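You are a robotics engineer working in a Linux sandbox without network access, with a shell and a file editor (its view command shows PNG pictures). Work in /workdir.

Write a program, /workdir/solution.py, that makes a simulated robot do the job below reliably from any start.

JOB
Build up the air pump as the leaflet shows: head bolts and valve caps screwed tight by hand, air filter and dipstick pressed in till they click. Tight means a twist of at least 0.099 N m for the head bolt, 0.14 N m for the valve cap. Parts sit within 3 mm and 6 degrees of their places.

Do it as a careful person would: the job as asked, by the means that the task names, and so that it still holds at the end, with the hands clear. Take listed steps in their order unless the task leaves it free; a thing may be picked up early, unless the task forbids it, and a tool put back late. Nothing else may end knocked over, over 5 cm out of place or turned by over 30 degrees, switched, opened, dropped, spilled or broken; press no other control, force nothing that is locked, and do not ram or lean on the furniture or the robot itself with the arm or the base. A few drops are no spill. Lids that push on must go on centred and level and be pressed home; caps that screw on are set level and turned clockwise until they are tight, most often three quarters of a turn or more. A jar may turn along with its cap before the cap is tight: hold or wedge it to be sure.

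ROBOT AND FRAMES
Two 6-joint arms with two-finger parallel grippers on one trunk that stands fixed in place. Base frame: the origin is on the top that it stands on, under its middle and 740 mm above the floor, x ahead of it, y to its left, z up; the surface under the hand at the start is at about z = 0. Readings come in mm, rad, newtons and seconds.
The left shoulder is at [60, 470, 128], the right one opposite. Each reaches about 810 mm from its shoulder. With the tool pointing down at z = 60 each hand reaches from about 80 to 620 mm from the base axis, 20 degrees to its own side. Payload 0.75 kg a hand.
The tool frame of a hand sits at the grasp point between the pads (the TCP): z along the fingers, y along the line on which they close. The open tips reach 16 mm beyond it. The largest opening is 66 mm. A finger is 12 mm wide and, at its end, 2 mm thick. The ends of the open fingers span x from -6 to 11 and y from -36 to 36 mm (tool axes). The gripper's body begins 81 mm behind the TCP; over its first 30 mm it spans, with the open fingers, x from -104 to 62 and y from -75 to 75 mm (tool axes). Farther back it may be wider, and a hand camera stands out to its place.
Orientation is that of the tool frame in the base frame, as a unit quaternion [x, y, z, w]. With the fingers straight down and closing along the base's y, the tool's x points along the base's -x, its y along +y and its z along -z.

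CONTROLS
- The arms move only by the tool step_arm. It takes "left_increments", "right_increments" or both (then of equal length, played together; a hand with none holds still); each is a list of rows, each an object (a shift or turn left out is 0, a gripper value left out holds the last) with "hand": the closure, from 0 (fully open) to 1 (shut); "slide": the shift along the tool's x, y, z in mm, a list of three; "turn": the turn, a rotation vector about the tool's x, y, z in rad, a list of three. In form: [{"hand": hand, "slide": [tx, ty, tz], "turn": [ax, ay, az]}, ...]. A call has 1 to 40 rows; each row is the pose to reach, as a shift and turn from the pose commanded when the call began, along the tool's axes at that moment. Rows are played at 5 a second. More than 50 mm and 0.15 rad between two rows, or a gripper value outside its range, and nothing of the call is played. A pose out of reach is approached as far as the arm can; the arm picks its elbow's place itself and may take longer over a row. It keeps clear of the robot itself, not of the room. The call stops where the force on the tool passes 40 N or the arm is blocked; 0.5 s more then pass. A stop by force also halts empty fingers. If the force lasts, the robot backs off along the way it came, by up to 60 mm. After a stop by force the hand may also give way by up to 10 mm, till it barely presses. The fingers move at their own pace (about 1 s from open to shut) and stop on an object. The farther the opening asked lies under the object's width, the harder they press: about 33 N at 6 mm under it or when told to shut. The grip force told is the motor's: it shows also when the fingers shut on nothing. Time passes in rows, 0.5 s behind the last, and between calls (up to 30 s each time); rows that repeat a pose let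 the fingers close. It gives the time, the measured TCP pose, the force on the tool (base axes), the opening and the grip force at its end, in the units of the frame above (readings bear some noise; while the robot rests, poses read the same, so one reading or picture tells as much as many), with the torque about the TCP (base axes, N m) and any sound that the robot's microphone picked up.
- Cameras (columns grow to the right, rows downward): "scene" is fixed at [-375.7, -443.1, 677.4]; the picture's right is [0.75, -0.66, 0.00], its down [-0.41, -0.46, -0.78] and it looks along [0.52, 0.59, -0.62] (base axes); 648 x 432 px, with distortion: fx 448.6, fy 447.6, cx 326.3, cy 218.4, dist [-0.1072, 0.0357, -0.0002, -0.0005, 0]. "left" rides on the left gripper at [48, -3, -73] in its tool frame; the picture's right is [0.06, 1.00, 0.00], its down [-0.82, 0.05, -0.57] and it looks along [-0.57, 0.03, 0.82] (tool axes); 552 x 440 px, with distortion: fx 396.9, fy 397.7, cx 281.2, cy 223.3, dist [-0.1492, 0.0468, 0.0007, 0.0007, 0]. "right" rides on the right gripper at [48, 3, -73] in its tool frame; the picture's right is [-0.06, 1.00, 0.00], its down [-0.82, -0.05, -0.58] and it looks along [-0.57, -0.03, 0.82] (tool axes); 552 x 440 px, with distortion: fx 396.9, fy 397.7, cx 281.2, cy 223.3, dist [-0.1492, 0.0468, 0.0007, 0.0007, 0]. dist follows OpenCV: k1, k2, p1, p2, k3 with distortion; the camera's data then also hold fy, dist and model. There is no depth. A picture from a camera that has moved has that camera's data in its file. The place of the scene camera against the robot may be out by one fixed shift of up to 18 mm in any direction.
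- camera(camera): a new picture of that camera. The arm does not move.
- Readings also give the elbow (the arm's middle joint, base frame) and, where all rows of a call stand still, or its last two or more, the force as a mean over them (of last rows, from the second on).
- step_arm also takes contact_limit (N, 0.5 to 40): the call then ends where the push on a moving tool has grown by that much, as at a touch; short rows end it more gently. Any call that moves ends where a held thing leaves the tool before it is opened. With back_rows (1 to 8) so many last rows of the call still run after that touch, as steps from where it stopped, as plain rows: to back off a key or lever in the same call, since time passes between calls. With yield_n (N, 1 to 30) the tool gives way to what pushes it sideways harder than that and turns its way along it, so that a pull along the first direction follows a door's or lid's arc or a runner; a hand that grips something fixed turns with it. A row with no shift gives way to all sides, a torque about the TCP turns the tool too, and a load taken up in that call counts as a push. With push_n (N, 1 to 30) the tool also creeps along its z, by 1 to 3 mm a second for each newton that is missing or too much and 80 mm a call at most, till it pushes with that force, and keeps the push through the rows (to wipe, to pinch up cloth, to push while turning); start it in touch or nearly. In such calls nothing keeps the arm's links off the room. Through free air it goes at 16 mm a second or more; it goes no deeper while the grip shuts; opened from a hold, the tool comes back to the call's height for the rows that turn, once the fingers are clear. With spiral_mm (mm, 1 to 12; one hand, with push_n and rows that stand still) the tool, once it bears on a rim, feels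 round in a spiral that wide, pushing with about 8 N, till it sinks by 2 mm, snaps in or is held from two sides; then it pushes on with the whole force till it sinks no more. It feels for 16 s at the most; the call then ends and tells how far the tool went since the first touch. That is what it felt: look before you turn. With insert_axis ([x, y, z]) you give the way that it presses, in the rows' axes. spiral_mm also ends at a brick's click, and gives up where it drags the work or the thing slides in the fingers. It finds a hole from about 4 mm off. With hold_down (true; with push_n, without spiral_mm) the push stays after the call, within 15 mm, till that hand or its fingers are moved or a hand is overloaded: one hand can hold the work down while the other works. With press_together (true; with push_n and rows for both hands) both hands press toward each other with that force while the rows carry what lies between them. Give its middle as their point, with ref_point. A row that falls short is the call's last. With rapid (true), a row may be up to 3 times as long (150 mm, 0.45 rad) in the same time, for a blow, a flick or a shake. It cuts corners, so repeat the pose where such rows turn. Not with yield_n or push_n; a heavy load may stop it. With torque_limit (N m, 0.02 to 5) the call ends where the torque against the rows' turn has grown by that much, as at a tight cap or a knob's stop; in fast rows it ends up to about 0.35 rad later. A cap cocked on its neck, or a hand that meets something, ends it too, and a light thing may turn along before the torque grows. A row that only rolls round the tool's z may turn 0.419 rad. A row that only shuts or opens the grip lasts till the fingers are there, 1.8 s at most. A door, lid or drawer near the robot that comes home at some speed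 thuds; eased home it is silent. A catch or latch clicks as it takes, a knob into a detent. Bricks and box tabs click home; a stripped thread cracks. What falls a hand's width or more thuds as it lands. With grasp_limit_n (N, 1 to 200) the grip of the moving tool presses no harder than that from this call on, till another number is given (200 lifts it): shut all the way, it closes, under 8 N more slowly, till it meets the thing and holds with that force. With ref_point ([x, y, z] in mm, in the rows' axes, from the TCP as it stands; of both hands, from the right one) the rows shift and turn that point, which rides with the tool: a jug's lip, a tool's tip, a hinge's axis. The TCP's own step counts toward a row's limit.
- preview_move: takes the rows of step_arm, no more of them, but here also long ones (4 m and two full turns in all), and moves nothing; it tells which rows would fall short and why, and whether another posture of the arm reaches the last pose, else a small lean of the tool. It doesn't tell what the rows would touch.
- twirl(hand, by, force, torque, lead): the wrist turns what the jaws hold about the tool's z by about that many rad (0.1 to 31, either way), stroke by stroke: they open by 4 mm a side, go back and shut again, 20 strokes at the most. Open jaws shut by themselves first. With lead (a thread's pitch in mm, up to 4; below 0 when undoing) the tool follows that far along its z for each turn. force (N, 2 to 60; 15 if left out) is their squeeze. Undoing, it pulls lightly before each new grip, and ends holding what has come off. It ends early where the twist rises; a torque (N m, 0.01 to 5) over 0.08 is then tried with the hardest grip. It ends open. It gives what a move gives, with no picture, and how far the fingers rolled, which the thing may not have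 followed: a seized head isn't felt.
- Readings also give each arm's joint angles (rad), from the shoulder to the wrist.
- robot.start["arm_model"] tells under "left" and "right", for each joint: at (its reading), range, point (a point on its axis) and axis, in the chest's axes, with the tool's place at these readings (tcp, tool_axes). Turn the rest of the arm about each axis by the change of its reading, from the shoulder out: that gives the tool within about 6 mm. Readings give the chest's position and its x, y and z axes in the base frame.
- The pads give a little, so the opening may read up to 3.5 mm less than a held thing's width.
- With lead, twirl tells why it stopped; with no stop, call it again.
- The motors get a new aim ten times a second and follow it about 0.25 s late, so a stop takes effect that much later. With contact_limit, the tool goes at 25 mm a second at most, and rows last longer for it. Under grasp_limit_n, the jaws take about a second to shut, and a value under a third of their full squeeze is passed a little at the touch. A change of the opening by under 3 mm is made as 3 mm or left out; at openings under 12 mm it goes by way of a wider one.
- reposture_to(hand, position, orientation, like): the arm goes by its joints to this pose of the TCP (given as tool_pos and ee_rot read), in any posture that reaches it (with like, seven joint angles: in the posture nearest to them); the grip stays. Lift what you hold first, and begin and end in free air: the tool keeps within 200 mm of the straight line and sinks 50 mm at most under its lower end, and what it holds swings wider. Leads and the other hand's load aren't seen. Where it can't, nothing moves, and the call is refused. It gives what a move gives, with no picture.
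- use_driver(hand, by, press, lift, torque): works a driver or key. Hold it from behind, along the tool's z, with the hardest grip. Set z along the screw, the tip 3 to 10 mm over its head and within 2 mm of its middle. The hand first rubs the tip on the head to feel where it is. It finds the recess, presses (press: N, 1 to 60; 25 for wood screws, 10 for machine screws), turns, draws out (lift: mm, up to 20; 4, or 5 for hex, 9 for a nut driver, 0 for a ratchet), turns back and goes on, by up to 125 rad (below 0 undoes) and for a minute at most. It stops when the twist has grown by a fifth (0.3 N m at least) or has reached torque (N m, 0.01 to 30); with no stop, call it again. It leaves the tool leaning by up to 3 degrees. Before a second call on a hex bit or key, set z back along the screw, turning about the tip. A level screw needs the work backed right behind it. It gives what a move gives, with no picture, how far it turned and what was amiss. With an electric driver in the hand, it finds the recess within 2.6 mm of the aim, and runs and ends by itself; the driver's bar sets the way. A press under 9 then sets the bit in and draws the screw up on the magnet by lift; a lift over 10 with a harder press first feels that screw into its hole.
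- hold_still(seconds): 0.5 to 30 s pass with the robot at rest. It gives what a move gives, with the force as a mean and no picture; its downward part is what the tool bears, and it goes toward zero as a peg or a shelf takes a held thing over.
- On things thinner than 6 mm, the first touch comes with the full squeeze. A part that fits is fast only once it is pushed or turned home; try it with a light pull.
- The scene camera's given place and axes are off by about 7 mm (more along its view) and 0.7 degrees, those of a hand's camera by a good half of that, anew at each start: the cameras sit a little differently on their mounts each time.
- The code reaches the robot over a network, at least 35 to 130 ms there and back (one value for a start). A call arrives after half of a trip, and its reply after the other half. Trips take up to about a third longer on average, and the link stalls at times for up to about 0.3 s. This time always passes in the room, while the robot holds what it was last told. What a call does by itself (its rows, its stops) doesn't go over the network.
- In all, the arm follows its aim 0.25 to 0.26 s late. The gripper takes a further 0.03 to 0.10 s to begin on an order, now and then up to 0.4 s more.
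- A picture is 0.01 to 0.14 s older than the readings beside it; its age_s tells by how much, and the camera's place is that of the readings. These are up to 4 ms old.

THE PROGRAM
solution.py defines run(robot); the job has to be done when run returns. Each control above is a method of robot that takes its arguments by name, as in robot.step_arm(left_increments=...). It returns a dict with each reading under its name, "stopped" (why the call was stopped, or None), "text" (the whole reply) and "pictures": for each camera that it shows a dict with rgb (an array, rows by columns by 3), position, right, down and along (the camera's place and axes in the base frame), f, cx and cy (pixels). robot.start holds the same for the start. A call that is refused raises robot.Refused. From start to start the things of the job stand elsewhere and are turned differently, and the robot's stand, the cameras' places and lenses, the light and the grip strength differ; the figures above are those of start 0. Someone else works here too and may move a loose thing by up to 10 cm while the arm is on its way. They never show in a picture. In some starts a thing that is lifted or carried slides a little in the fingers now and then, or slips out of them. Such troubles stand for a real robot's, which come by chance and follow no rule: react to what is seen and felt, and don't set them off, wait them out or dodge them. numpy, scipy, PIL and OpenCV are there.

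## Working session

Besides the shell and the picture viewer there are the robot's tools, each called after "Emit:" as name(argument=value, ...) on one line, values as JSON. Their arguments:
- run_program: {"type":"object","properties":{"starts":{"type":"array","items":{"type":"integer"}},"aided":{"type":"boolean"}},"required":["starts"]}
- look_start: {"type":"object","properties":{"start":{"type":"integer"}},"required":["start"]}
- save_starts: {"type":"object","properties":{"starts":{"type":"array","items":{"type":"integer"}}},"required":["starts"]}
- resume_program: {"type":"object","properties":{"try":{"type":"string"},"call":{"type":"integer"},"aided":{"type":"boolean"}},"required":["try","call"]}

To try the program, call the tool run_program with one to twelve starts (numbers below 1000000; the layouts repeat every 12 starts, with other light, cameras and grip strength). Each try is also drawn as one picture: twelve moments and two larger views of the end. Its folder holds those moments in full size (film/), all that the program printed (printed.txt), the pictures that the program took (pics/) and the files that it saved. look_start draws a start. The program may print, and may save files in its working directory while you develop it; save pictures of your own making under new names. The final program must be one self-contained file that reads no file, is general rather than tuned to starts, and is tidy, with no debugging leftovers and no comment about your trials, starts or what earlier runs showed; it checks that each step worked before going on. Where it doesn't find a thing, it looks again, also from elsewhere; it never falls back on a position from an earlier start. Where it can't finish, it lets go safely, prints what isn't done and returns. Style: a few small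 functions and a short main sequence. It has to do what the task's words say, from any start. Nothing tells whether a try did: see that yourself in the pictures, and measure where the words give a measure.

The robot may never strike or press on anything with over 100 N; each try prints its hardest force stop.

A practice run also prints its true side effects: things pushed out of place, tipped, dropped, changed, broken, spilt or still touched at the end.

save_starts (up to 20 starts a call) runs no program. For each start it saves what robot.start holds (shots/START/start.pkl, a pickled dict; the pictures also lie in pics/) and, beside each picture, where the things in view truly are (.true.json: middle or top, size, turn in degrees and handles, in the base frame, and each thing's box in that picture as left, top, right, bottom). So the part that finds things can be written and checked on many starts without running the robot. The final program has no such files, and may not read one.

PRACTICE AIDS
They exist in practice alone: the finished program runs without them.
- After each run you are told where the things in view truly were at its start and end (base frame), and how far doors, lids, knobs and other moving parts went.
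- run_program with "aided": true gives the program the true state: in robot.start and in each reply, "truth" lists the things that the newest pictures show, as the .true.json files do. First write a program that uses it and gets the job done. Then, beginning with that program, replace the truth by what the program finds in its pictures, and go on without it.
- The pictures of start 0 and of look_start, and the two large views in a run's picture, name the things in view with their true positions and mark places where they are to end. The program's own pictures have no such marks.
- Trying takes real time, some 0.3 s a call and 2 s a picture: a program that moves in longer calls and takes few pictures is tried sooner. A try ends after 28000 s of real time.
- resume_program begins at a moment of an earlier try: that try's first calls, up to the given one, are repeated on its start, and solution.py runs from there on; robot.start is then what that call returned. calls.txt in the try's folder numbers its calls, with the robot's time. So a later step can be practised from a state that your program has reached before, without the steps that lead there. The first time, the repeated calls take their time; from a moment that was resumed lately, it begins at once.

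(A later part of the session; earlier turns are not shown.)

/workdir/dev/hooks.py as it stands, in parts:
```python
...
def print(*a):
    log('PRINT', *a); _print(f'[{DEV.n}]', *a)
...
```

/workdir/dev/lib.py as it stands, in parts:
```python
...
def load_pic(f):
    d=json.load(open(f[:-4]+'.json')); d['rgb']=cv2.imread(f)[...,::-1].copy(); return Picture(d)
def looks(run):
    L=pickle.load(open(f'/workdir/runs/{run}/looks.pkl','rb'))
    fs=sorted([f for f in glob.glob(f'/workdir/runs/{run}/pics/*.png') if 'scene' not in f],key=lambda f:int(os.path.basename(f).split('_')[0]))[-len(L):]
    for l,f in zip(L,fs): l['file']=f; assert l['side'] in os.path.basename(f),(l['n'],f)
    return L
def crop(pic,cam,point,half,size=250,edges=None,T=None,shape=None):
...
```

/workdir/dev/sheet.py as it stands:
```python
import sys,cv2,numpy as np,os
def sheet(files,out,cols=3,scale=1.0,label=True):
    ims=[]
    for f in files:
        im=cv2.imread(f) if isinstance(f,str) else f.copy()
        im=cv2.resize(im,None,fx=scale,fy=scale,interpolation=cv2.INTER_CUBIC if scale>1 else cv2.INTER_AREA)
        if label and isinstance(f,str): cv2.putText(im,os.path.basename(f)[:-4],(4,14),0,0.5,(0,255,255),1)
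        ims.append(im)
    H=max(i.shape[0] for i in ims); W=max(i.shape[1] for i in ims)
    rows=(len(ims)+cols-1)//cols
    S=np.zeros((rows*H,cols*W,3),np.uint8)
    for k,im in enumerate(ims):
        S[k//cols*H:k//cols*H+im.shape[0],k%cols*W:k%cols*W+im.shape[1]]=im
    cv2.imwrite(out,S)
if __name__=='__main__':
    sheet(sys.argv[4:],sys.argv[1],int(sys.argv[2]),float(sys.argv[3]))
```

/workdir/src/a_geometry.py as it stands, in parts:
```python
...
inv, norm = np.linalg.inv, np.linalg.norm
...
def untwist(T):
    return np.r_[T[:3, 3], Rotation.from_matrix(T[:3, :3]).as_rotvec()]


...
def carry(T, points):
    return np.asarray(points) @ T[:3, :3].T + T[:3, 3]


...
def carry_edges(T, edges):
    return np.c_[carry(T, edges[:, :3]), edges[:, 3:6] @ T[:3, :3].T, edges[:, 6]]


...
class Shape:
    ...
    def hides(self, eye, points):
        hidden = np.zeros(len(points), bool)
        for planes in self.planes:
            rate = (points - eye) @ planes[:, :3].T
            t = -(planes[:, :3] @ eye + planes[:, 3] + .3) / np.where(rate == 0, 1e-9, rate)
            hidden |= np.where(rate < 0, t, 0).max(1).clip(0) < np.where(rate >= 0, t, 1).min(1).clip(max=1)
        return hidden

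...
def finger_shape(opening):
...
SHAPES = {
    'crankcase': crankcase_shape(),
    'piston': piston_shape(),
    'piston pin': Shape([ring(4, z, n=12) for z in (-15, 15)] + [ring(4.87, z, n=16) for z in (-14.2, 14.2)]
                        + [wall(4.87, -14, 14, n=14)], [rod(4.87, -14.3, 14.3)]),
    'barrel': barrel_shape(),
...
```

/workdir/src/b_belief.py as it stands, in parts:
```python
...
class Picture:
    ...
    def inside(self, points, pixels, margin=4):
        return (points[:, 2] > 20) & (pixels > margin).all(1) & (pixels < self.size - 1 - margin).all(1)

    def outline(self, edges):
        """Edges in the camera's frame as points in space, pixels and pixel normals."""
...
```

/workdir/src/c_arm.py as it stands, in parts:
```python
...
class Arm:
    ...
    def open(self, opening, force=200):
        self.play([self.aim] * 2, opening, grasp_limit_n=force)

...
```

```bash
cd /workdir; cat >> dev/lib.py <<'E'
def overlay(l,names=None,k=1):
    pic=load_pic(l['file']); im=cv2.resize(pic.rgb[...,::-1],None,fx=k,fy=k,interpolation=cv2.INTER_CUBIC)
    for n,T in l['things']:
        sh=SHAPES.get(n) if n else finger_shape(l['opening'])
        if not len(sh.edges) or (names is not None and n not in names): continue
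        R=inv(l['cam'])@T; pts,px,_=pic.outline(carry_edges(R,sh.edges)); ok=pic.inside(pts,px)&~sh.hides(inv(R)[:3,3],carry(inv(R),pts))
        for p in px[ok]: cv2.circle(im,tuple(int(round(c)) for c in ((p+.5)*k-.5)*4),3,(255,255,0),-1,cv2.LINE_AA,2)
    cv2.putText(im,str(l['n']),(3,14),0,.5,(0,255,255)); return im
def zoom(l,name,half,size=300,near=None,gamma=1):
    c=[T for n,T in l['things'] if n==name]
    T=min(c,key=lambda T:norm(T[:3,3]-(l['tool'][:3,3] if near is None else near)))
    pic=load_pic(l['file']); pic.rgb=(255*(pic.rgb/255)**gamma).astype(np.uint8)
    im=crop(pic,l['cam'],carry(T,SHAPES[name].middle),half,size,T=T,shape=SHAPES[name]); cv2.putText(im,str(l['n']),(3,14),0,.5,(0,255,255)); return im
E
cat > dev/z.py <<'E'
exec(open('/workdir/dev/lib.py').read())
# z.py run name half lo hi [gamma]   (name '-' = whole pictures)
run,name,half,lo,hi=sys.argv[1:6]; L=[l for l in looks(run) if int(lo)<=l['n']<=int(hi)]
if name=='-': sheet([overlay(l) for l in L],'/workdir/v/s.png',min(len(L),4),float(half))
else: sheet([zoom(l,name,float(half),gamma=float(sys.argv[6]) if len(sys.argv)>6 else 1) for l in L if any(n==name for n,_ in l['things'])],'/workdir/v/s.png',min(len(L),6))
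E
python3 dev/z.py 027_start7 'piston pin' 28 255 322 .6; grep -E "loose piston pin" runs/027_start7/log.txt | head -14 | cut -c1-130; grep -E "crankcase" runs/027_start7/log.txt | tail -1
```

```text
[131]   track loose piston pin 0.62 moved [0.27 1.14 0.00] at [ 22.85 -98.33  20.80] r[-90.00   0.01  -0.01]
[262]   track loose piston pin 0.63 moved [-0.32  0.73  0.21] at [ 22.54 -98.03  20.80] r[-90.00  -0.06   0.06]
[262]   track loose piston pin 0.63 moved [-0.01  0.06 -0.03] at [ 22.54 -98.03  20.80] r[-90.00  -0.07   0.07]
[277]   track loose piston pin 0.67 moved [-0.29  0.28  0.17] at [ 22.56 -98.00  20.80] r[-90.00  -0.08   0.08]
[280]   track loose piston pin 0.56 moved [-0.23  0.06  0.19] at [ 22.53 -98.00  20.81] r[-90.00  -0.06   0.06]
[288]   track loose piston pin 0.36 moved [0.00 0.00 0.00] at [ 22.53 -98.00  20.81] r[-90.00  -0.06   0.06]
[296]   track loose piston pin 0.62 moved [0.07 0.24 0.04] at [ 22.53 -97.96  20.80] r[-90.00  -0.08   0.08]
[296]   track loose piston pin 0.62 moved [ 0.00  0.05 -0.04] at [ 22.54 -97.97  20.80] r[-90.00  -0.10   0.10]
[311]   track loose piston pin 0.67 moved [-0.00  0.27  0.11] at [ 22.55 -97.95  20.80] r[-90.00  -0.11   0.11]
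[314]   track loose piston pin 0.54 moved [-0.03 -0.01  0.08] at [ 22.55 -97.95  20.80] r[-90.00  -0.11   0.11]
[321]   track loose piston pin 0.39 moved [0.00 0.00 0.00] at [ 22.55 -97.95  20.80] r[-90.00  -0.11   0.11]
[329]   track loose piston pin 0.64 moved [-0.18  0.25  0.04] at [ 22.54 -97.93  20.80] r[-90.00  -0.12   0.12]
[329]   track loose piston pin 0.65 moved [-0.01  0.04 -0.04] at [ 22.53 -97.93  20.80] r[-90.00  -0.11   0.11]
[344]   track loose piston pin 0.62 moved [ 0.07 -0.15 -0.20] at [ 22.53 -97.93  20.79] r[-90.00  -0.11   0.11]
[436]   track loose crankcase 0.73 moved [ 0.05 -0.04  0.00] at [153.05  51.14   0.11] r[-0.01  0.00 -0.07]
```

View /workdir/v/s.png

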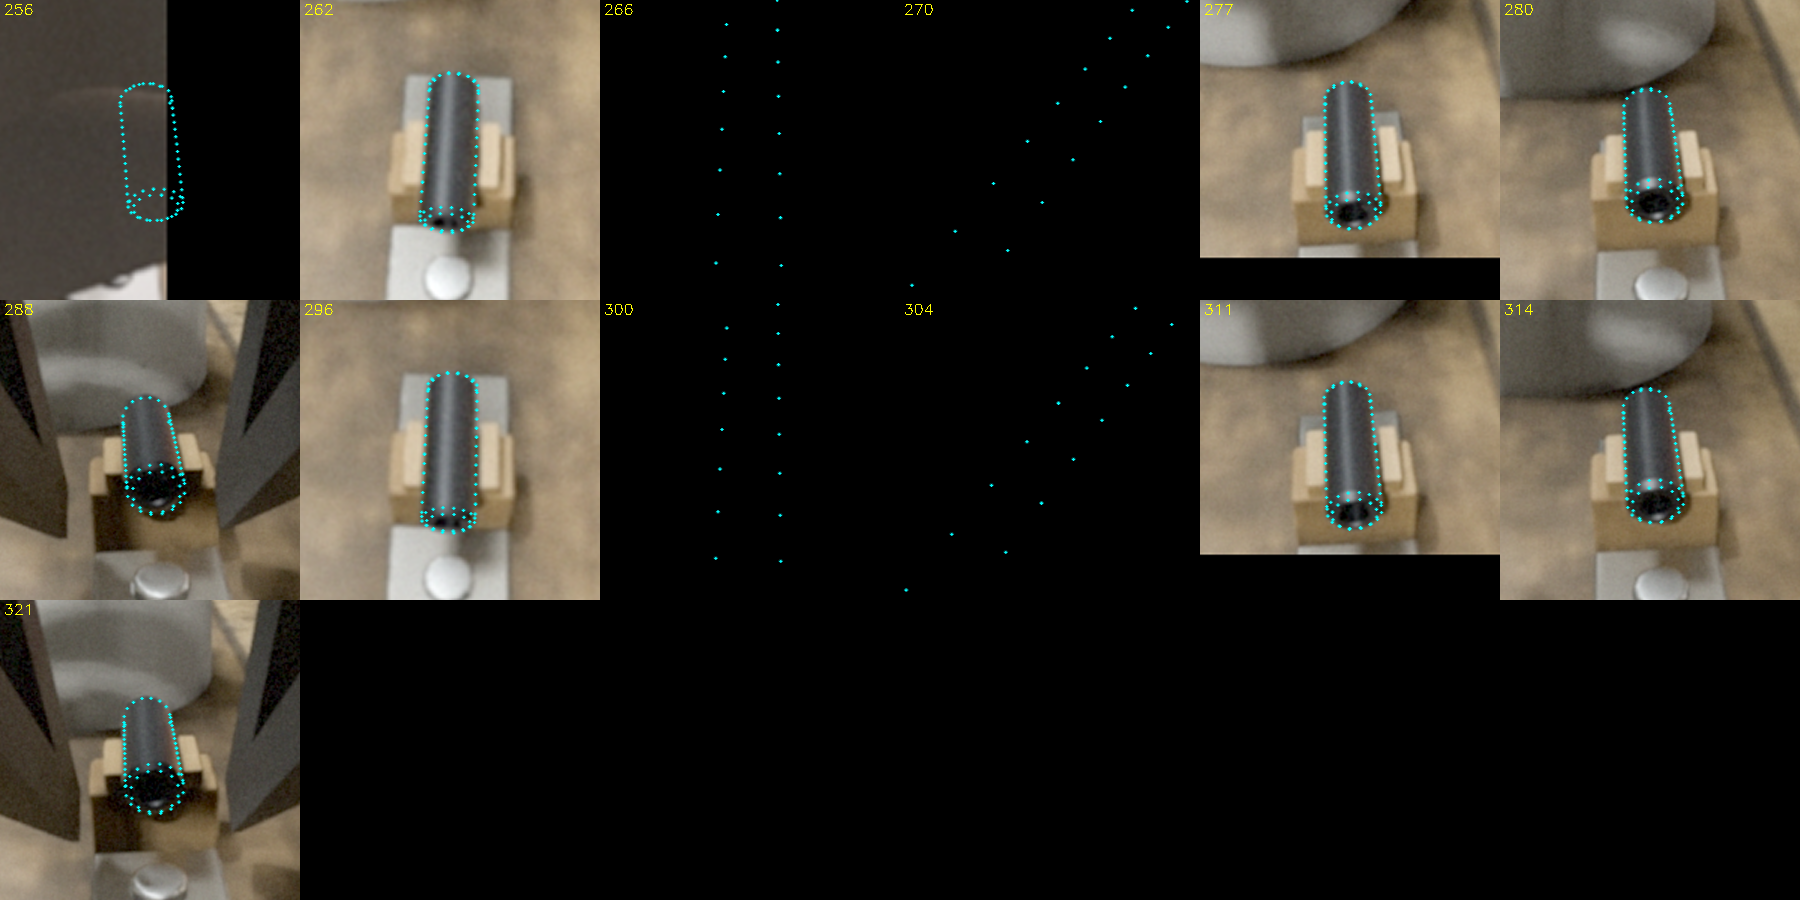

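```bash
cd /workdir; python3 - <<'E'
exec(open('/workdir/dev/lib.py').read())
a=[l for l in looks('027_start7') if l['n']==288][0]; L=looks('027_start11'); b=[l for l in L if l['step']==1 and not l['held']][5]
ims=[]
for l in (a,b):
    im=overlay(l,k=3)[150:750,480:1230]; ims.append((255*(im/255)**.6).astype(np.uint8))
    T=[T for n,T in l['things'] if n=='piston pin'][0]; print(l['n'],carry(l['tool'],(-1.3,0,16))-T[:3,3], untwist(inv(l['tool'])@l['cam'])[:3])
sheet(ims,'/workdir/v/s.png',2)
E
```

```text
288 [-2.13 -8.06 -2.15] [ 50.7    3.79 -77.18]
224 [ 0.69 -9.45 -4.4 ] [ 47.44   5.32 -73.87]
```

View /workdir/v/s.png

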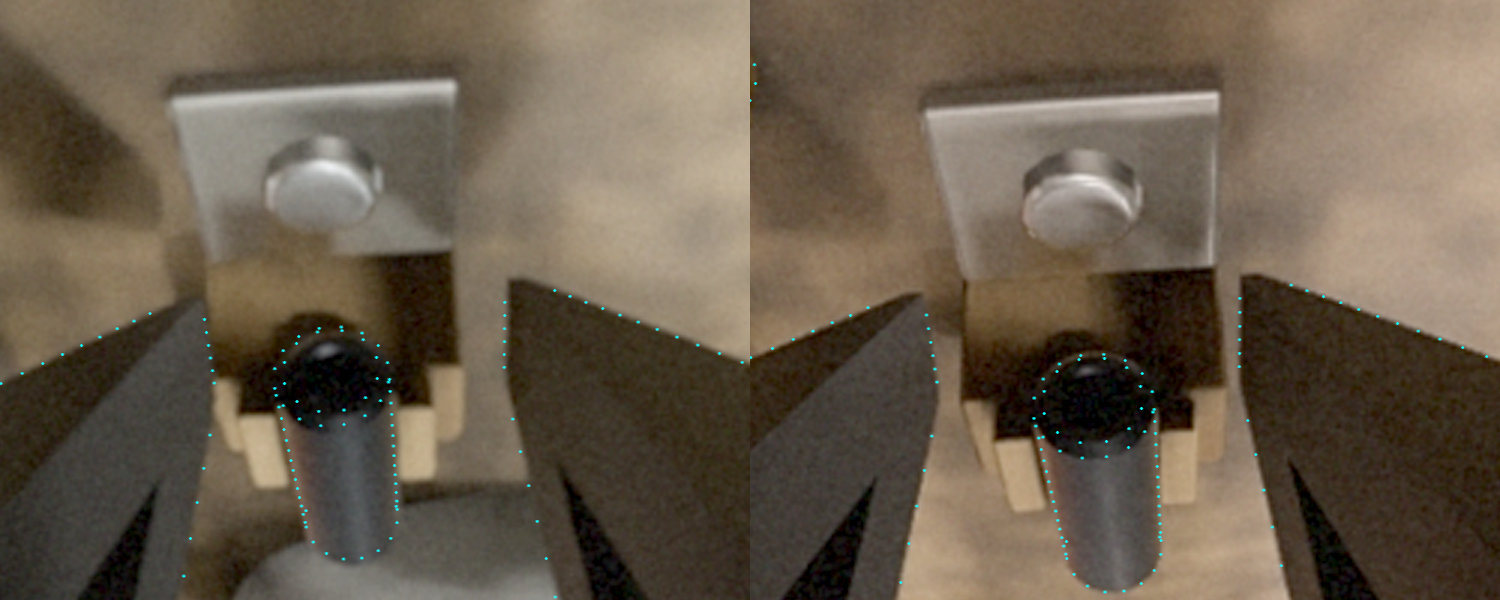

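```bash
cd /workdir; ls; wc -l src/*.py; cat src/g_job.py
```

```text
dev
pics
runs
shots
solution.py
src
src_old1
start0
v
  247 src/a_geometry.py
  315 src/b_belief.py
  257 src/c_arm.py
   92 src/d_find.py
  145 src/e_look.py
  175 src/f_handle.py
  187 src/g_job.py
 1418 total


# ----------------------------------------------------------------- the job

def set_up(bench):
    park(*bench.arms)
    bench.pump = find_pump(bench)
    bench.things.append(bench.pump)
    for arm in bench.arms:
        calibrate(arm)


def fit_piston(bench):
    arm, piston = inspect(bench, 'piston')
    for yaw in (-90, -30, -150, 30):
        view = look_at(arm, middle(piston), 150, yaw * arm.sign, 20)
        view.track(piston)
        facing_us = shift(*piston.pose[:3, 3]) @ turn(z=heading((view.camera.pose - piston.pose)[:, 3]) + 90)
        if turn_by_marks(view, piston, spins(facing_us, 3, 90)):
            break
    else:
        raise Trouble("the piston's bore does not show")
    grips = [(6 * G[1, 1] ** 2, G) for _, G in grips_at(34)]
    arm, place = take(bench, piston, grips, 36, bench.pump, spins(shift(z=PIN_Z - 16.9), 180), 70 * UP, spare=8)
    insert(arm, bench.pump, place, 25, 45)
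    confirm(arm, let_go(arm, bench.pump, place))


def start_pin(bench):
    """Sets the pin into the piston as far as the fingers let it go."""
    pump, piston = bench.pump, bench.all('piston')[0]
    arm, pin = inspect(bench, 'piston pin')
    for yaw, lean in ((60, 20), (90, 35)):
        track_all(look_at(arm, carry(pump.pose, (0, -10, PIN_Z)), 150, heading(pump.pose[:, 0]) + yaw, lean), bench)
    grips = [(abs(lean - 30) / 2, inv(ALONG_Y) @ hand_pose((0, -8.5, -2.5), 90, lean) @ shift(1.3, 0, -16))
             for lean in (20, 25, 30, 35)]
    axis = pump.pose[:3, 1]
    arm, place = take(bench, pin, grips, 9.8, pump, [shift(0, -12.5, PIN_Z) @ ALONG_Y], -55 * axis, spare=8)
    insert(arm, pump, place, 20.5, 35, axis, step=1.5)
    piston.loosen(spread(.3, 1))
    confirm(arm, let_go(arm, pump, place @ shift(z=1.5), away=-axis))


def push_pin(bench):
    """Pushes the pin on to the middle with the shut fingertips."""
    pump, pin, arm = bench.pump, bench.all('piston pin')[0], make_way(bench.arms[0])
    axis = pump.pose[:3, 1]

    def tips_at(y):
        return pump.pose @ hand_pose((0, y, PIN_Z - 2), 90, 45) @ shift(1.3, 0, -16)

    arm.travel(tips_at(-55))
    track_all(arm.look(), bench)
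    arm.open(0, 10)
    short = arm.feed(arm.tool, tips_at(-15), axis, step=2, push=8, longest=4)
    arm.nudge(-30 * axis, pace=3)
    pin.put(pump, shift(0, -short, PIN_Z) @ ALONG_Y, spread((.2, .2, 1), .1))
    track_all(look_at(arm, carry(pump.pose, (0, -15, PIN_Z)), 130, heading(axis), 40), bench)
    if short > 2:
        raise Trouble('the piston pin sticks out')


def fit_barrel(bench):
    arm, barrel = inspect(bench, 'barrel')
    if not any(turn_by_marks(view, barrel, spins(barrel.pose, 90, 180))
               for view in (look_at(arm, middle(barrel), 170, lean=lean) for lean in (-15, 0, 15)) if view.track(barrel)):
        raise Trouble("the barrel's dowels do not show")
    arm, place = take(bench, barrel, grips_at(46, yaws=range(0, 360, 90)), 58, bench.pump, spins(shift(z=DECK), 180), 90 * UP)
    insert(arm, bench.pump, place, 41, 48)
    confirm(arm, let_go(arm, bench.pump, place))


def fit_head(bench):
    _, head = inspect(bench, 'head')
    arm, place = take(bench, head, grips_at(19, yaws=(90, 270)), 58, bench.pump, spins(shift(z=BARREL_TOP), 180), 70 * UP)
    insert(arm, bench.pump, place, 6, 64)
    confirm(arm, let_go(arm, bench.pump, place))


def on_head(bench, x, y, z):
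    """The head, and the place on it that has these coordinates on the pump."""
    head = bench.all('head')[0]
    return head, shift(*np.sign(head.local[0, 0]) * np.array([x, y]), z - BARREL_TOP)


def mounted_at(bench, name, x, y):
    return min(bench.all(name), key=lambda part: norm(middle(part)[:2] - carry(bench.pump.pose, (x, y, 0))[:2]))


def set_bolt(bench, hole):
    _, bolt = inspect(bench, 'head bolt')
    head, place = on_head(bench, *hole, 58)
    grips, aside = grips_at(95, yaws=range(0, 360, 60), leans=(0, 4, -8, -14)), 15 * np.sign(hole[0])
    arm, place = take(bench, bolt, grips, 13, head, spins(place, 20), (aside, 0, 96))
    insert(arm, head, place, 70, 26, aside=aside, step=3)
    confirm(arm, let_go(arm, head, place @ shift(z=-4)))


def screw_bolt(bench, hole):
    screw(bench, mounted_at(bench, 'head bolt', *hole), 104, 14, 14, .21, 46)


def drop_in(bench, name, seat, height, rest, force):
    """Lets a valve or spring slide into its seat."""
    _, part = inspect(bench, name)
    head, place = on_head(bench, *seat, SEAT_TOP - height + 7)
    arm, place = take(bench, part, grips_at(height, 13), 15, head, spins(place), 30 * UP, force=force, without=[head])
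    insert(arm, head, place, height - 7, 25)
    return arm, let_go(arm, head, place @ shift(z=rest - BARREL_TOP - place[2, 3]), 4)


def fit_valve(bench, seat):
    arm, valve = drop_in(bench, 'valve', seat, 10.5, 113, 200)
    for lean in (-12, -22, -5):
        view = look_at(arm, middle(valve), 140, lean=lean)
        track_all(view, bench)
        view.things.remove(bench.all('head')[0])
        if view.clarity(valve, valve.pose) > .4:
            return
    confirm(arm, valve)


def fit_spring(bench, seat):
    confirm(*drop_in(bench, 'valve spring', seat, 11.5, 127, 10))


def set_cap(bench, seat):
    _, cap = inspect(bench, 'valve cap')
    head, place = on_head(bench, *seat, 133.5)
    arm, place = take(bench, cap, grips_at(16, 12), 30, head, spins(place), 40 * UP, spare=4)
    insert(arm, head, place, 8.5, 26, step=1.5)
    confirm(arm, let_go(arm, head, place, 4))


def screw_cap(bench, seat):
    screw(bench, mounted_at(bench, 'valve cap', *seat), 22, 9, 30, .26, 129)


def fit_filter(bench):
    _, part = inspect(bench, 'air filter')
    head, place = on_head(bench, 0, 0, 118.5)
    arm, place = take(bench, part, grips_at(50, 4), 43, head, spins(place), 45 * UP)
    insert(arm, head, place, 9.5, 35)
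    press(arm, head, place)
    confirm(arm, let_go(arm, head, place))


def fit_dipstick(bench):
    _, part = inspect(bench, 'dipstick')
    grips = grips_at(36, 11, leans=range(15, 50, 5))
    arm, place = take(bench, part, grips, 20, bench.pump, spins(shift(*FILLER[:2], 12.5), 10), 45 * UP, spare=4)
    insert(arm, bench.pump, place, 24.5, 18)
    press(arm, bench.pump, place)
    confirm(arm, let_go(arm, bench.pump, place, 4))


STEPS = [(fit_piston,), (start_pin,), (push_pin,), (fit_barrel,), (fit_head,),
         *itertools.product((set_bolt, screw_bolt), BOLT_HOLES),
         *itertools.product((fit_valve, fit_spring, set_cap, screw_cap), SEATS),
         (fit_filter,), (fit_dipstick,)]


def attempt(bench, step, *args):
    """Does a step; after trouble it frees the hands, looks for what is missing and tries again."""
    for tries_left in range(5, -1, -1):
        try:
            find_parts(bench)
            return step(bench, *args)
        except (Trouble, bench.robot.Refused) as trouble:
            print(f'{step.__name__}: {trouble}')
            for arm in bench.arms:
                clear(arm)
            if not tries_left:
                raise


def run(robot):
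    bench, to_do = Bench(robot), list(STEPS)
    try:
        set_up(bench)
        while to_do:
            attempt(bench, *to_do[0])
            to_do.pop(0)
        park(*bench.arms)
        print('The pump is built up.')
    except (Trouble, robot.Refused) as trouble:
        print(f'Stopped: {trouble}. Not done:', ', '.join(step[0].__name__ for step in to_do))
```

```bash
cd /workdir; cat src/f_handle.py; cat src/c_arm.py
```

```text
# ---------------------------------------------------------------- handling

def grips_at(height, depth=0, yaws=range(0, 360, 15), leans=(0, 10, -10, 20, 30)):
    """Grips (cost, tool pose) that put a point of the part's axis on the pads, at a depth beyond the TCP."""
    return [(0, hand_pose((0, 0, height), yaw, lean) @ shift(-3.5, 0, -depth)) for yaw in yaws for lean in leans]


def take(bench, part, grips, width, base, places, rise, spare=6, force=200, without=()):
    """Picks up a part so that it can come from rise to one of its places on the base; gives the arm and that place."""
    holders = [thing for thing in bench.things if thing.parent is part]
    choices = [(cost, [part.pose @ G, shift(z=55) @ part.pose @ G, base.pose @ place @ G, shift(*rise) @ base.pose @ place @ G],
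                G, place) for cost, G in grips for place in places]
    for arm in bench.nearest_first(part):
        opening = min(width + 2 * spare, arm.widest)
        choice = choose(make_way(arm), choices, opening, [part, *holders, *without])
        if choice:
            grasp(arm, part, choice[2], width, opening, force)
            return arm, choice[3]
    raise Trouble(f'no hand has room to take the {part.name}')


def grasp(arm, part, G, width, opening, force):
    for height in (55, 25):
        arm.travel(shift(z=height) @ part.pose @ G, arm.widest)
        if not arm.look().track(part, jump=(part, level_spread(part.pose, 2, 3))):
            lose(arm.bench, part)
    arm.open(opening)
    arm.feed(arm.tool, part.pose @ G)
    arm.look().track(part)
    arm.open(0, force)
    if abs(arm.opening + 1.5 - width) > 4:
        arm.open(opening)
        raise Trouble(f'the fingers missed the {part.name}')
    for holder in [thing for thing in arm.bench.things if thing.parent is part]:
        holder.put(None, holder.pose, np.zeros(6))
    arm.held, arm.source, hold = part, part.pose, inv(arm.tool.pose) @ part.pose
    arm.grip.put(arm.tool, shift(y=-carry(hold, part.shape.middle)[1]), spread((1, .4, .7), (1, 2, 2)))
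    part.put(arm.grip, hold, np.zeros(6))
    arm.feed(arm.tool, shift(z=30) @ arm.tool.pose, UP, step=4, push=15)


def check_hold(arm):
    """Looks how the part lies in the fingers, and where the pump is."""
    view = arm.look()
    arm.grip.loosen(spread((.5, .05, .5), (.1, 1, .1)))
    if arm.opening < 3 or not view.track(arm.held, jump=(arm.grip, spread((3, 0, 3), (1, 6, 1)))):
        raise Trouble(f'the {arm.held.name} has slipped')
    track_all(view, arm.bench)


def insert(arm, base, place, mouth, hover, axis=-UP, aside=0., step=2.):
    """Steers the held part along the axis to its place on the base; it begins to enter at mouth before that."""
    part, arm.snapped = arm.held, False

    def goal(before):
        return shift(*-before * axis) @ base.pose @ place

    for _ in range(4):
        arm.travel(shift(aside) @ goal(mouth + hover) @ inv(part.pose) @ arm.tool.pose)
        for before in (hover / 2, 3):
            check_hold(arm)
            arm.feed(part, goal(mouth + before), axis)
        check_hold(arm)
        arm.align(part, goal(mouth + 3))
        arm.feed(part, goal(-2), axis, step, longest=step)
        arm.bench.pump.loosen(level_spread(shift(), .2, .1))
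        check_hold(arm)
        if (goal(0) - part.pose)[:3, 3] @ axis < 2:
            return
        arm.feed(part, goal(mouth + 10), -axis, push=15)
    raise Trouble(f'the {part.name} does not go in')


def press(arm, base, place):
    """Presses the held part home till it clicks."""
    arm.settle()
    for _ in range(16):
        if arm.snapped or not arm.nudge(np.r_[.6 * (base.pose @ place - arm.held.pose)[:2, 3], -3]):
            break
    arm.relax()
    if not arm.snapped:
        raise Trouble(f'the {arm.held.name} does not click in')


def let_go(arm, base, rest, spare=6, away=UP):
    """Opens the fingers and backs off; the part should come to this rest on the base."""
    part, pump, arm.held = arm.held, arm.bench.pump, None
    part.put(pump, inv(pump.pose) @ base.pose @ rest, spread(.7, 1.5))
    arm.relax()
    arm.open(arm.opening + 2 * spare)
    arm.back_off(35, away)
    return part


def sits(arm, part, wanted):
    """Whether the part has this pose on the pump, seen from up to three sides; None if it does not show at all."""
    verdict = None
    for yaw in (None, 50, -50):
        view = arm.look() if yaw is None else look_at(arm, middle(part), 150, arm.swing(part.pose)[0] + yaw, 5)
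        view.track(arm.bench.pump)
        if view.track(part, jump=(part, spread(4, (6, 6, 10)))):
            verdict = norm((part.local - wanted)[:3, 3]) < 2.5 and angle(part.local[:3, 2], wanted[:3, 2]) < 4
            if verdict:
                break
    return verdict


def confirm(arm, part):
    """Makes sure that the part has come to rest where it should; if not, it counts as loose again."""
    verdict = sits(arm, part, part.local)
    if verdict is None:
        lose(arm.bench, part)
    if not verdict:
        part.put(None, part.pose, spread(1, 2))
        raise Trouble(f'the {part.name} does not sit right')


def screw(bench, part, top, depth, width, torque, seated):
    """Runs a bolt or cap down stroke by stroke, twists it tight and checks its height."""
    arm = make_way(bench.nearest_first(bench.pump)[0])

    def over(height):
        return hand_pose(carry(part.pose, (0, 0, top + 16 - depth + height)), arm.swing(part.pose)[0] + 155)

    arm.travel(over(28), width + 10)
    for _ in range(16):
        track_all(arm.look(), bench)
        arm.feed(arm.tool, over(0), step=4)
        arm.open(0, 12)
        if part.name == 'valve cap':
            arm.nudge(-4 * UP, pace=2)
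        tight = not arm.roll(310, torque_limit=.08) and tighten(arm, part, width, torque)
        arm.relax()
        arm.open(width + 9)
        bench.pump.loosen(level_spread(shift(), .1, .1))
        part.local[2, 3] = max(part.local[2, 3] - 1.1, seated)
        part.loosen(spread((.2, .2, 1.2), (.3, .3, 30)))
        if tight:
            break
        arm.roll(np.degrees(arm.joints.read[5]) - 157)
    arm.back_off(35)
    if not tight or not sits(arm, part, shift(z=seated - part.local[2, 3]) @ part.local):
        raise Trouble(f'the {part.name} is not screwed home')


def tighten(arm, part, width, torque):
    """Grips hard with the middle of the pads and twists in small steps; tells whether the torque was reached."""
    arm.open(width + 4)
    arm.nudge(-2.5 * arm.tool.pose[:3, 0])
    arm.open(0)
    for _ in range(35):
        if not arm.nudge(np.radians([0, 0, 0, 0, 0, -1]), part.pose[:3, 3]) or arm.opening < width - 5:
            break
        if all(arm.moment[2] > torque and arm.play([arm.aim]) for _ in range(3)):
            return True
    return False


def clear(arm):
    """Frees a hand after trouble: what it still holds goes back to where it came from."""
    part = arm.held
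    arm.relax()
    if part and arm.opening > 3:
        arm.feed(arm.tool, shift(z=40) @ arm.tool.pose, UP, step=4, push=15)
        arm.travel(shift(z=35) @ arm.source @ inv(part.pose) @ arm.tool.pose)
        arm.feed(part, shift(z=-2) @ arm.source)
        part.put(None, arm.source, level_spread(arm.source, 3, 5))
        arm.open(arm.opening + 10)
    elif part:
        arm.bench.forget(part)
    arm.held = None
    if arm.room(arm.tool.pose, arm.widest) < 15:
        arm.back_off(45)


# -------------------------------------------------------------------- arms

def blend(a, b, t):
    """The pose a share t of the way from a to b."""
    T = a @ twist(t * untwist(inv(a) @ b))
    T[:3, 3] = (1 - t) * a[:3, 3] + t * b[:3, 3]
    return T


def facing(T):
    return heading(T[:3, 1]) - 90


class Arm:
    """An arm with its hand camera. It is given true poses, and turns them into the robot's own."""
    WANDER, MARGINS = spread(.4, .15), np.array([.1, .1, .22, .1, .08, .12])

    def __init__(self, bench, side):
        self.bench, self.side, self.sign = bench, side, 1 if side == 'left' else -1
        self.held, self.source, self.snapped = None, None, False
        start, belief = bench.robot.start, bench.belief
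        picture = Picture(start['pictures'][side])
        self.base = Frame(belief, sigma=spread((4, 4, 1.5), (.15, .15, 0)))
        self.joints = Joints(belief, self.base, start['arm_model'][side], start[side + '_tool_pos'])
        self.tool = Frame(belief, self.joints, sigma=self.WANDER)
        self.mount = inv(self.joints.end) @ picture.read_pose
        self.camera = Frame(belief, self.tool, self.mount, spread((3.5, 3.5, 7), .45))
        self.fingers, self.grip = Frame(belief, self.tool), Frame(belief, self.tool)
        self.note(start)
        self.aim = self.sent = self.read
        self.way, self.widest = np.zeros(6), self.opening
        self.view(picture).track(self.fingers)

    def note(self, reply):
        T = shift(*reply[self.side + '_tool_pos'])
        T[:3, :3] = Rotation.from_quat(reply[self.side + '_ee_rot']).as_matrix()
        self.opening = reply[self.side + '_opening']
        self.snapped |= any(sound in reply.get('text', '').partition('heard')[2] for sound in ('snap', 'click'))
        self.force, self.moment = np.array(reply[self.side + '_ft_force']), np.array(reply[self.side + '_moment'])
        self.follow(T, np.array(reply[self.side + '_joint angles'])[Joints.USED])

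    def follow(self, read, near):
        q = self.joints.inverse(read, near)
        q = near if q is None else q
        keep = np.exp(-norm(q - self.joints.read) / .5)
        self.read, self.joints.read = read, q
        self.joints.correct(0)
        self.tool.local = twist(keep * untwist(self.tool.local))
        self.tool.fade(keep, self.WANDER)

    def view(self, picture):
        self.fingers.shape = finger_shape(self.opening)
        return View(picture, self.camera, self.bench.things + [self.fingers])

    def look(self):
        picture = Picture(self.bench.robot.camera(camera=self.side)['pictures'][self.side])
        self.follow(picture.read_pose @ inv(self.mount), self.joints.read)
        return self.view(picture)

    def viewpoint(self, point, yaw, lean, distance):
        """The tool pose from which the point shows just clear of the fingertips."""
        T = hand_pose((0, 0, 0), yaw, lean)
        return shift(*(point - carry(T @ self.mount, distance * np.array([0, -.2, .98])))) @ T

    def rows(self, aims, opening=None):
        hand = {} if opening is None else {'hand': float(np.clip(1 - opening / self.widest, 0, 1))}
        steps = [untwist(inv(self.sent) @ T) for T in aims]
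        for last, step in zip(steps, steps[1:]):
            if norm(step[3:] - last[3:]) > np.pi:
                step[3:] *= 1 - 2 * np.pi / norm(step[3:])
        return {self.side + '_increments': [dict(slide=d[:3].tolist(), turn=d[3:].tolist(), **hand) for d in steps]}

    def lead(self, aims):
        """The poses to send: shoulder and elbow are led by what their friction holds back."""
        q, poses = self.joints.inverse(self.aim, self.joints.read), []
        for T in aims:
            last, q = q, self.joints.inverse(T, q)
            if q is None:
                raise Trouble(f'the {self.side} arm is at the end of its reach')
            self.way = (self.way + (q - last) / np.radians(.06)).clip(-1, 1)
            friction = np.radians([0, norm((T[:3, 3] - self.joints.points[0])[:2]) / 720, .35, 0, .15, 0])
            poses.append(self.joints.forward(q + self.way * friction)[0])
        return poses

    def play(self, aims, opening=None, **options):
        poses = self.lead(aims)
        reply = self.bench.robot.step_arm(**self.rows(poses, opening), **options)
        self.note(reply)
        done = not reply['stopped'] and 'out of reach' not in reply['text']
        self.aim, self.sent, self.way = (aims[-1], poses[-1], self.way) if done else (self.read, self.read, 0 * self.way)
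        return done

    def settle(self):
        """Takes the pose reached as the one aimed at, which cancels sag and drift."""
        self.aim, self.sent = self.read, self.read @ inv(self.aim) @ self.sent

    def relax(self):
        self.play([self.read])

    def open(self, opening, force=200):
        self.play([self.aim] * 2, opening, grasp_limit_n=force)

    def nudge(self, move, about=np.zeros(3), pace=1., **options):
        """Shifts the aim by move[:3] and turns it by move[3:] about a point, both in base axes."""
        pivot, move = shift(*(about + self.aim[:3, 3] - self.tool.pose[:3, 3])), np.pad(move, (0, 6 - len(move)))
        count = int(min(max(norm(move[:3]) / pace, norm(move[3:]) / .05), 39)) + 1
        return self.play([pivot @ twist(move * (k + 1) / count) @ inv(pivot) @ self.aim for k in range(count)], **options)

    def roll(self, degrees, **options):
        count = int(abs(degrees) / 23) + 1
        return self.play([self.aim @ turn(z=degrees * (k + 1) / count) for k in range(count)], **options)

    def swing(self, T):
        """Where the arm points for T, and how far from there the hand is turned."""
        ahead = heading(T[:3, 3] * (1, 1, 0) - self.joints.points[0])
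        return np.array([ahead, (facing(T) - ahead + 180) % 360 - 180])

    def between(self, a, b):
        """Poses that lead gently from a to b."""
        yaws = self.swing(a).sum(), self.swing(b).sum()
        flat = [shift(*T[:3, 3]) @ turn(z=-yaw) @ shift(*-T[:3, 3]) @ T for T, yaw in zip((a, b), yaws)]
        spin = abs(yaws[1] - yaws[0]) + np.degrees(norm(untwist(inv(flat[0]) @ flat[1])[3:]))
        count = int(max(norm(b[:3, 3] - a[:3, 3]) / 22, spin / 4.5)) + 2
        poses = []
        for t in (1 - np.cos(np.linspace(0, np.pi, count + 1)[1:])) / 2:
            T = blend(*flat, t)
            T[:3, :3] = turn(z=yaws[0] + t * (yaws[1] - yaws[0]))[:3, :3] @ T[:3, :3]
            poses.append(T)
        return poses

    def angles(self, T):
        """The joint readings that put the tool truly at T, or None if it is out of reach."""
        joints = self.joints
        waist, roll = joints.rest[::5] + joints.axes[::5, 2] * np.radians(self.swing(T) - self.swing(joints.end))
        q = joints.inverse(inv(self.base.pose) @ T, np.array([waist, .3, 1.2, 0, 1.6, roll]))
        if q is None or (np.abs(q - joints.offsets - joints.limits.mean(1)) > np.ptp(joints.limits, axis=1) / 2 - self.MARGINS).any():
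            return None
        return q - joints.offsets

    def aims(self, poses):
        """What to command for these true poses, or None if one is out of reach."""
        angles = [self.angles(T) for T in poses]
        if any(q is None for q in angles):
            return None
        return [self.joints.forward(q)[0] for q in angles]

    def allows(self, poses):
        aims = self.aims(poses)
        if aims is None:
            return False
        return 'every row' in self.bench.robot.preview_move(**self.rows(aims[::-(len(aims) // 30 + 1)][::-1]))['text']

    def room(self, T, opening, without=(), enough=15.):
        """How much room the hand and its load have at T."""
        room = self.bench.room(gripper_shape(round(opening)), T, (self.held, *without), enough)
        if self.held:
            room = self.bench.room(self.held.shape, T @ inv(self.tool.pose) @ self.held.pose, (self.held, *without), room)
        return room

    def route(self, goal, opening):
        """The poses of a way to the goal that keeps clear: straight if it can, else over the top."""
        start, opening = self.tool.pose, max(opening, self.opening)
        ends = [(self.room(T, opening), T[:3, 3]) for T in (start, goal)]
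        best = None
        for height, detour in itertools.chain([(0, 0)], itertools.product((110, 160, 210, 260, 300), (0, .5))):
            stops = [start] + [shift(z=max(height - T[2, 3], 0)) @ T for T in (start, goal)] + [goal]
            if detour:
                middle = self.between(*stops[1:3])
                middle = middle[len(middle) // 2]
                stops.insert(2, shift(detour * (150 - middle[0, 3])) @ middle)
            poses = [T for a, b in zip(stops, stops[1:]) if not np.allclose(a, b) for T in self.between(a, b)] or [goal]
            slack = min(self.room(T, opening) - min(13, *(room - 2 + norm(T[:3, 3] - end) / 8 for room, end in ends))
                        for T in poses[1::2] + [goal])
            if slack > (best[0] if best else -8) and self.allows(poses):
                best = slack, poses
                if slack >= 0:
                    break
        if best is None:
            raise Trouble(f'the {self.side} hand finds no clear way')
        return best[1]

    def travel(self, goal, opening=None):
        self.settle()
        aims = self.aims(self.route(goal, opening or 0))
        for first in range(0, len(aims), 22):
            if not self.play(aims[first:first + 22], opening):
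                raise Trouble(f'the {self.side} hand was stopped on its way')

    def reaches(self, T):
        """Whether the robot would go to T from above."""
        return self.allows(self.between(self.tool.pose, shift(z=max(190 - T[2, 3], 0)) @ T)[::-5][::-1] + [T])

    def align(self, frame, goal):
        """Brings a frame on the tool to a goal close by, in free air."""
        self.settle()
        for _ in range(4):
            move = np.r_[(goal - frame.pose)[:3, 3], untwist(goal @ inv(frame.pose))[3:]]
            if norm(move[:3]) < .8 and norm(move[3:]) < .012:
                break
            self.nudge(.8 * move, frame.pose[:3, 3], pace=3)

    def feed(self, frame, goal, axis=-UP, step=3., push=7., longest=10.):
        """Steers a frame on the tool along the axis to its goal; gives how far short it was held up."""
        self.settle()
        for _ in range(80):
            now = frame.pose
            miss = goal[:3, 3] - now[:3, 3]
            ahead = miss @ axis
            aside = miss - ahead * axis
            if ahead < .3:
                break
            if (self.aim - self.read)[:3, 3] @ axis > push:
                self.relax()
                break
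            stride = min(np.clip(ahead / 2.5, step, longest), ahead + .2)
            move = np.r_[.6 * (aside - aside.clip(-.25, .25)) + stride * axis, .4 * untwist(goal @ inv(now))[3:]]
            if not self.nudge(move, now[:3, 3], pace=max(stride, step) / 2.5):
                break
        return ahead

    def back_off(self, distance, axis=UP):
        """Moves along the axis by the distance, or as far as the arm reaches."""
        while distance > 10 and self.angles(shift(*distance * axis) @ self.tool.pose) is None:
            distance -= 5
        self.nudge(distance * axis, pace=6)


class Bench:
    """All that is known of the robot and of the things on the bench."""

    def __init__(self, robot):
        self.robot, self.belief, self.things, self.ruled_out, self.pump = robot, Belief(), [], [], None
        self.add('mast', shift())
        self.add('leaflet', shift(260))
        self.arms = [Arm(self, 'right'), Arm(self, 'left')]

    def add(self, name, pose, sigma=np.zeros(6), parent=None):
        self.things.append(Frame(self.belief, parent, pose, sigma, name))
        return self.things[-1]

    def forget(self, part):
        self.things = [thing for thing in self.things if part not in (thing, thing.parent)]

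    def all(self, *names):
        return [thing for thing in self.things if thing.name in names]

    def nearest_first(self, thing):
        return sorted(self.arms, key=lambda arm: -arm.sign * thing.pose[1, 3])

    def room(self, shape, T, without, enough):
        back = inv(T)
        for thing in self.things:
            if thing not in without:
                enough = shape.gap(thing.shape, back @ thing.pose, enough)
        return enough
```

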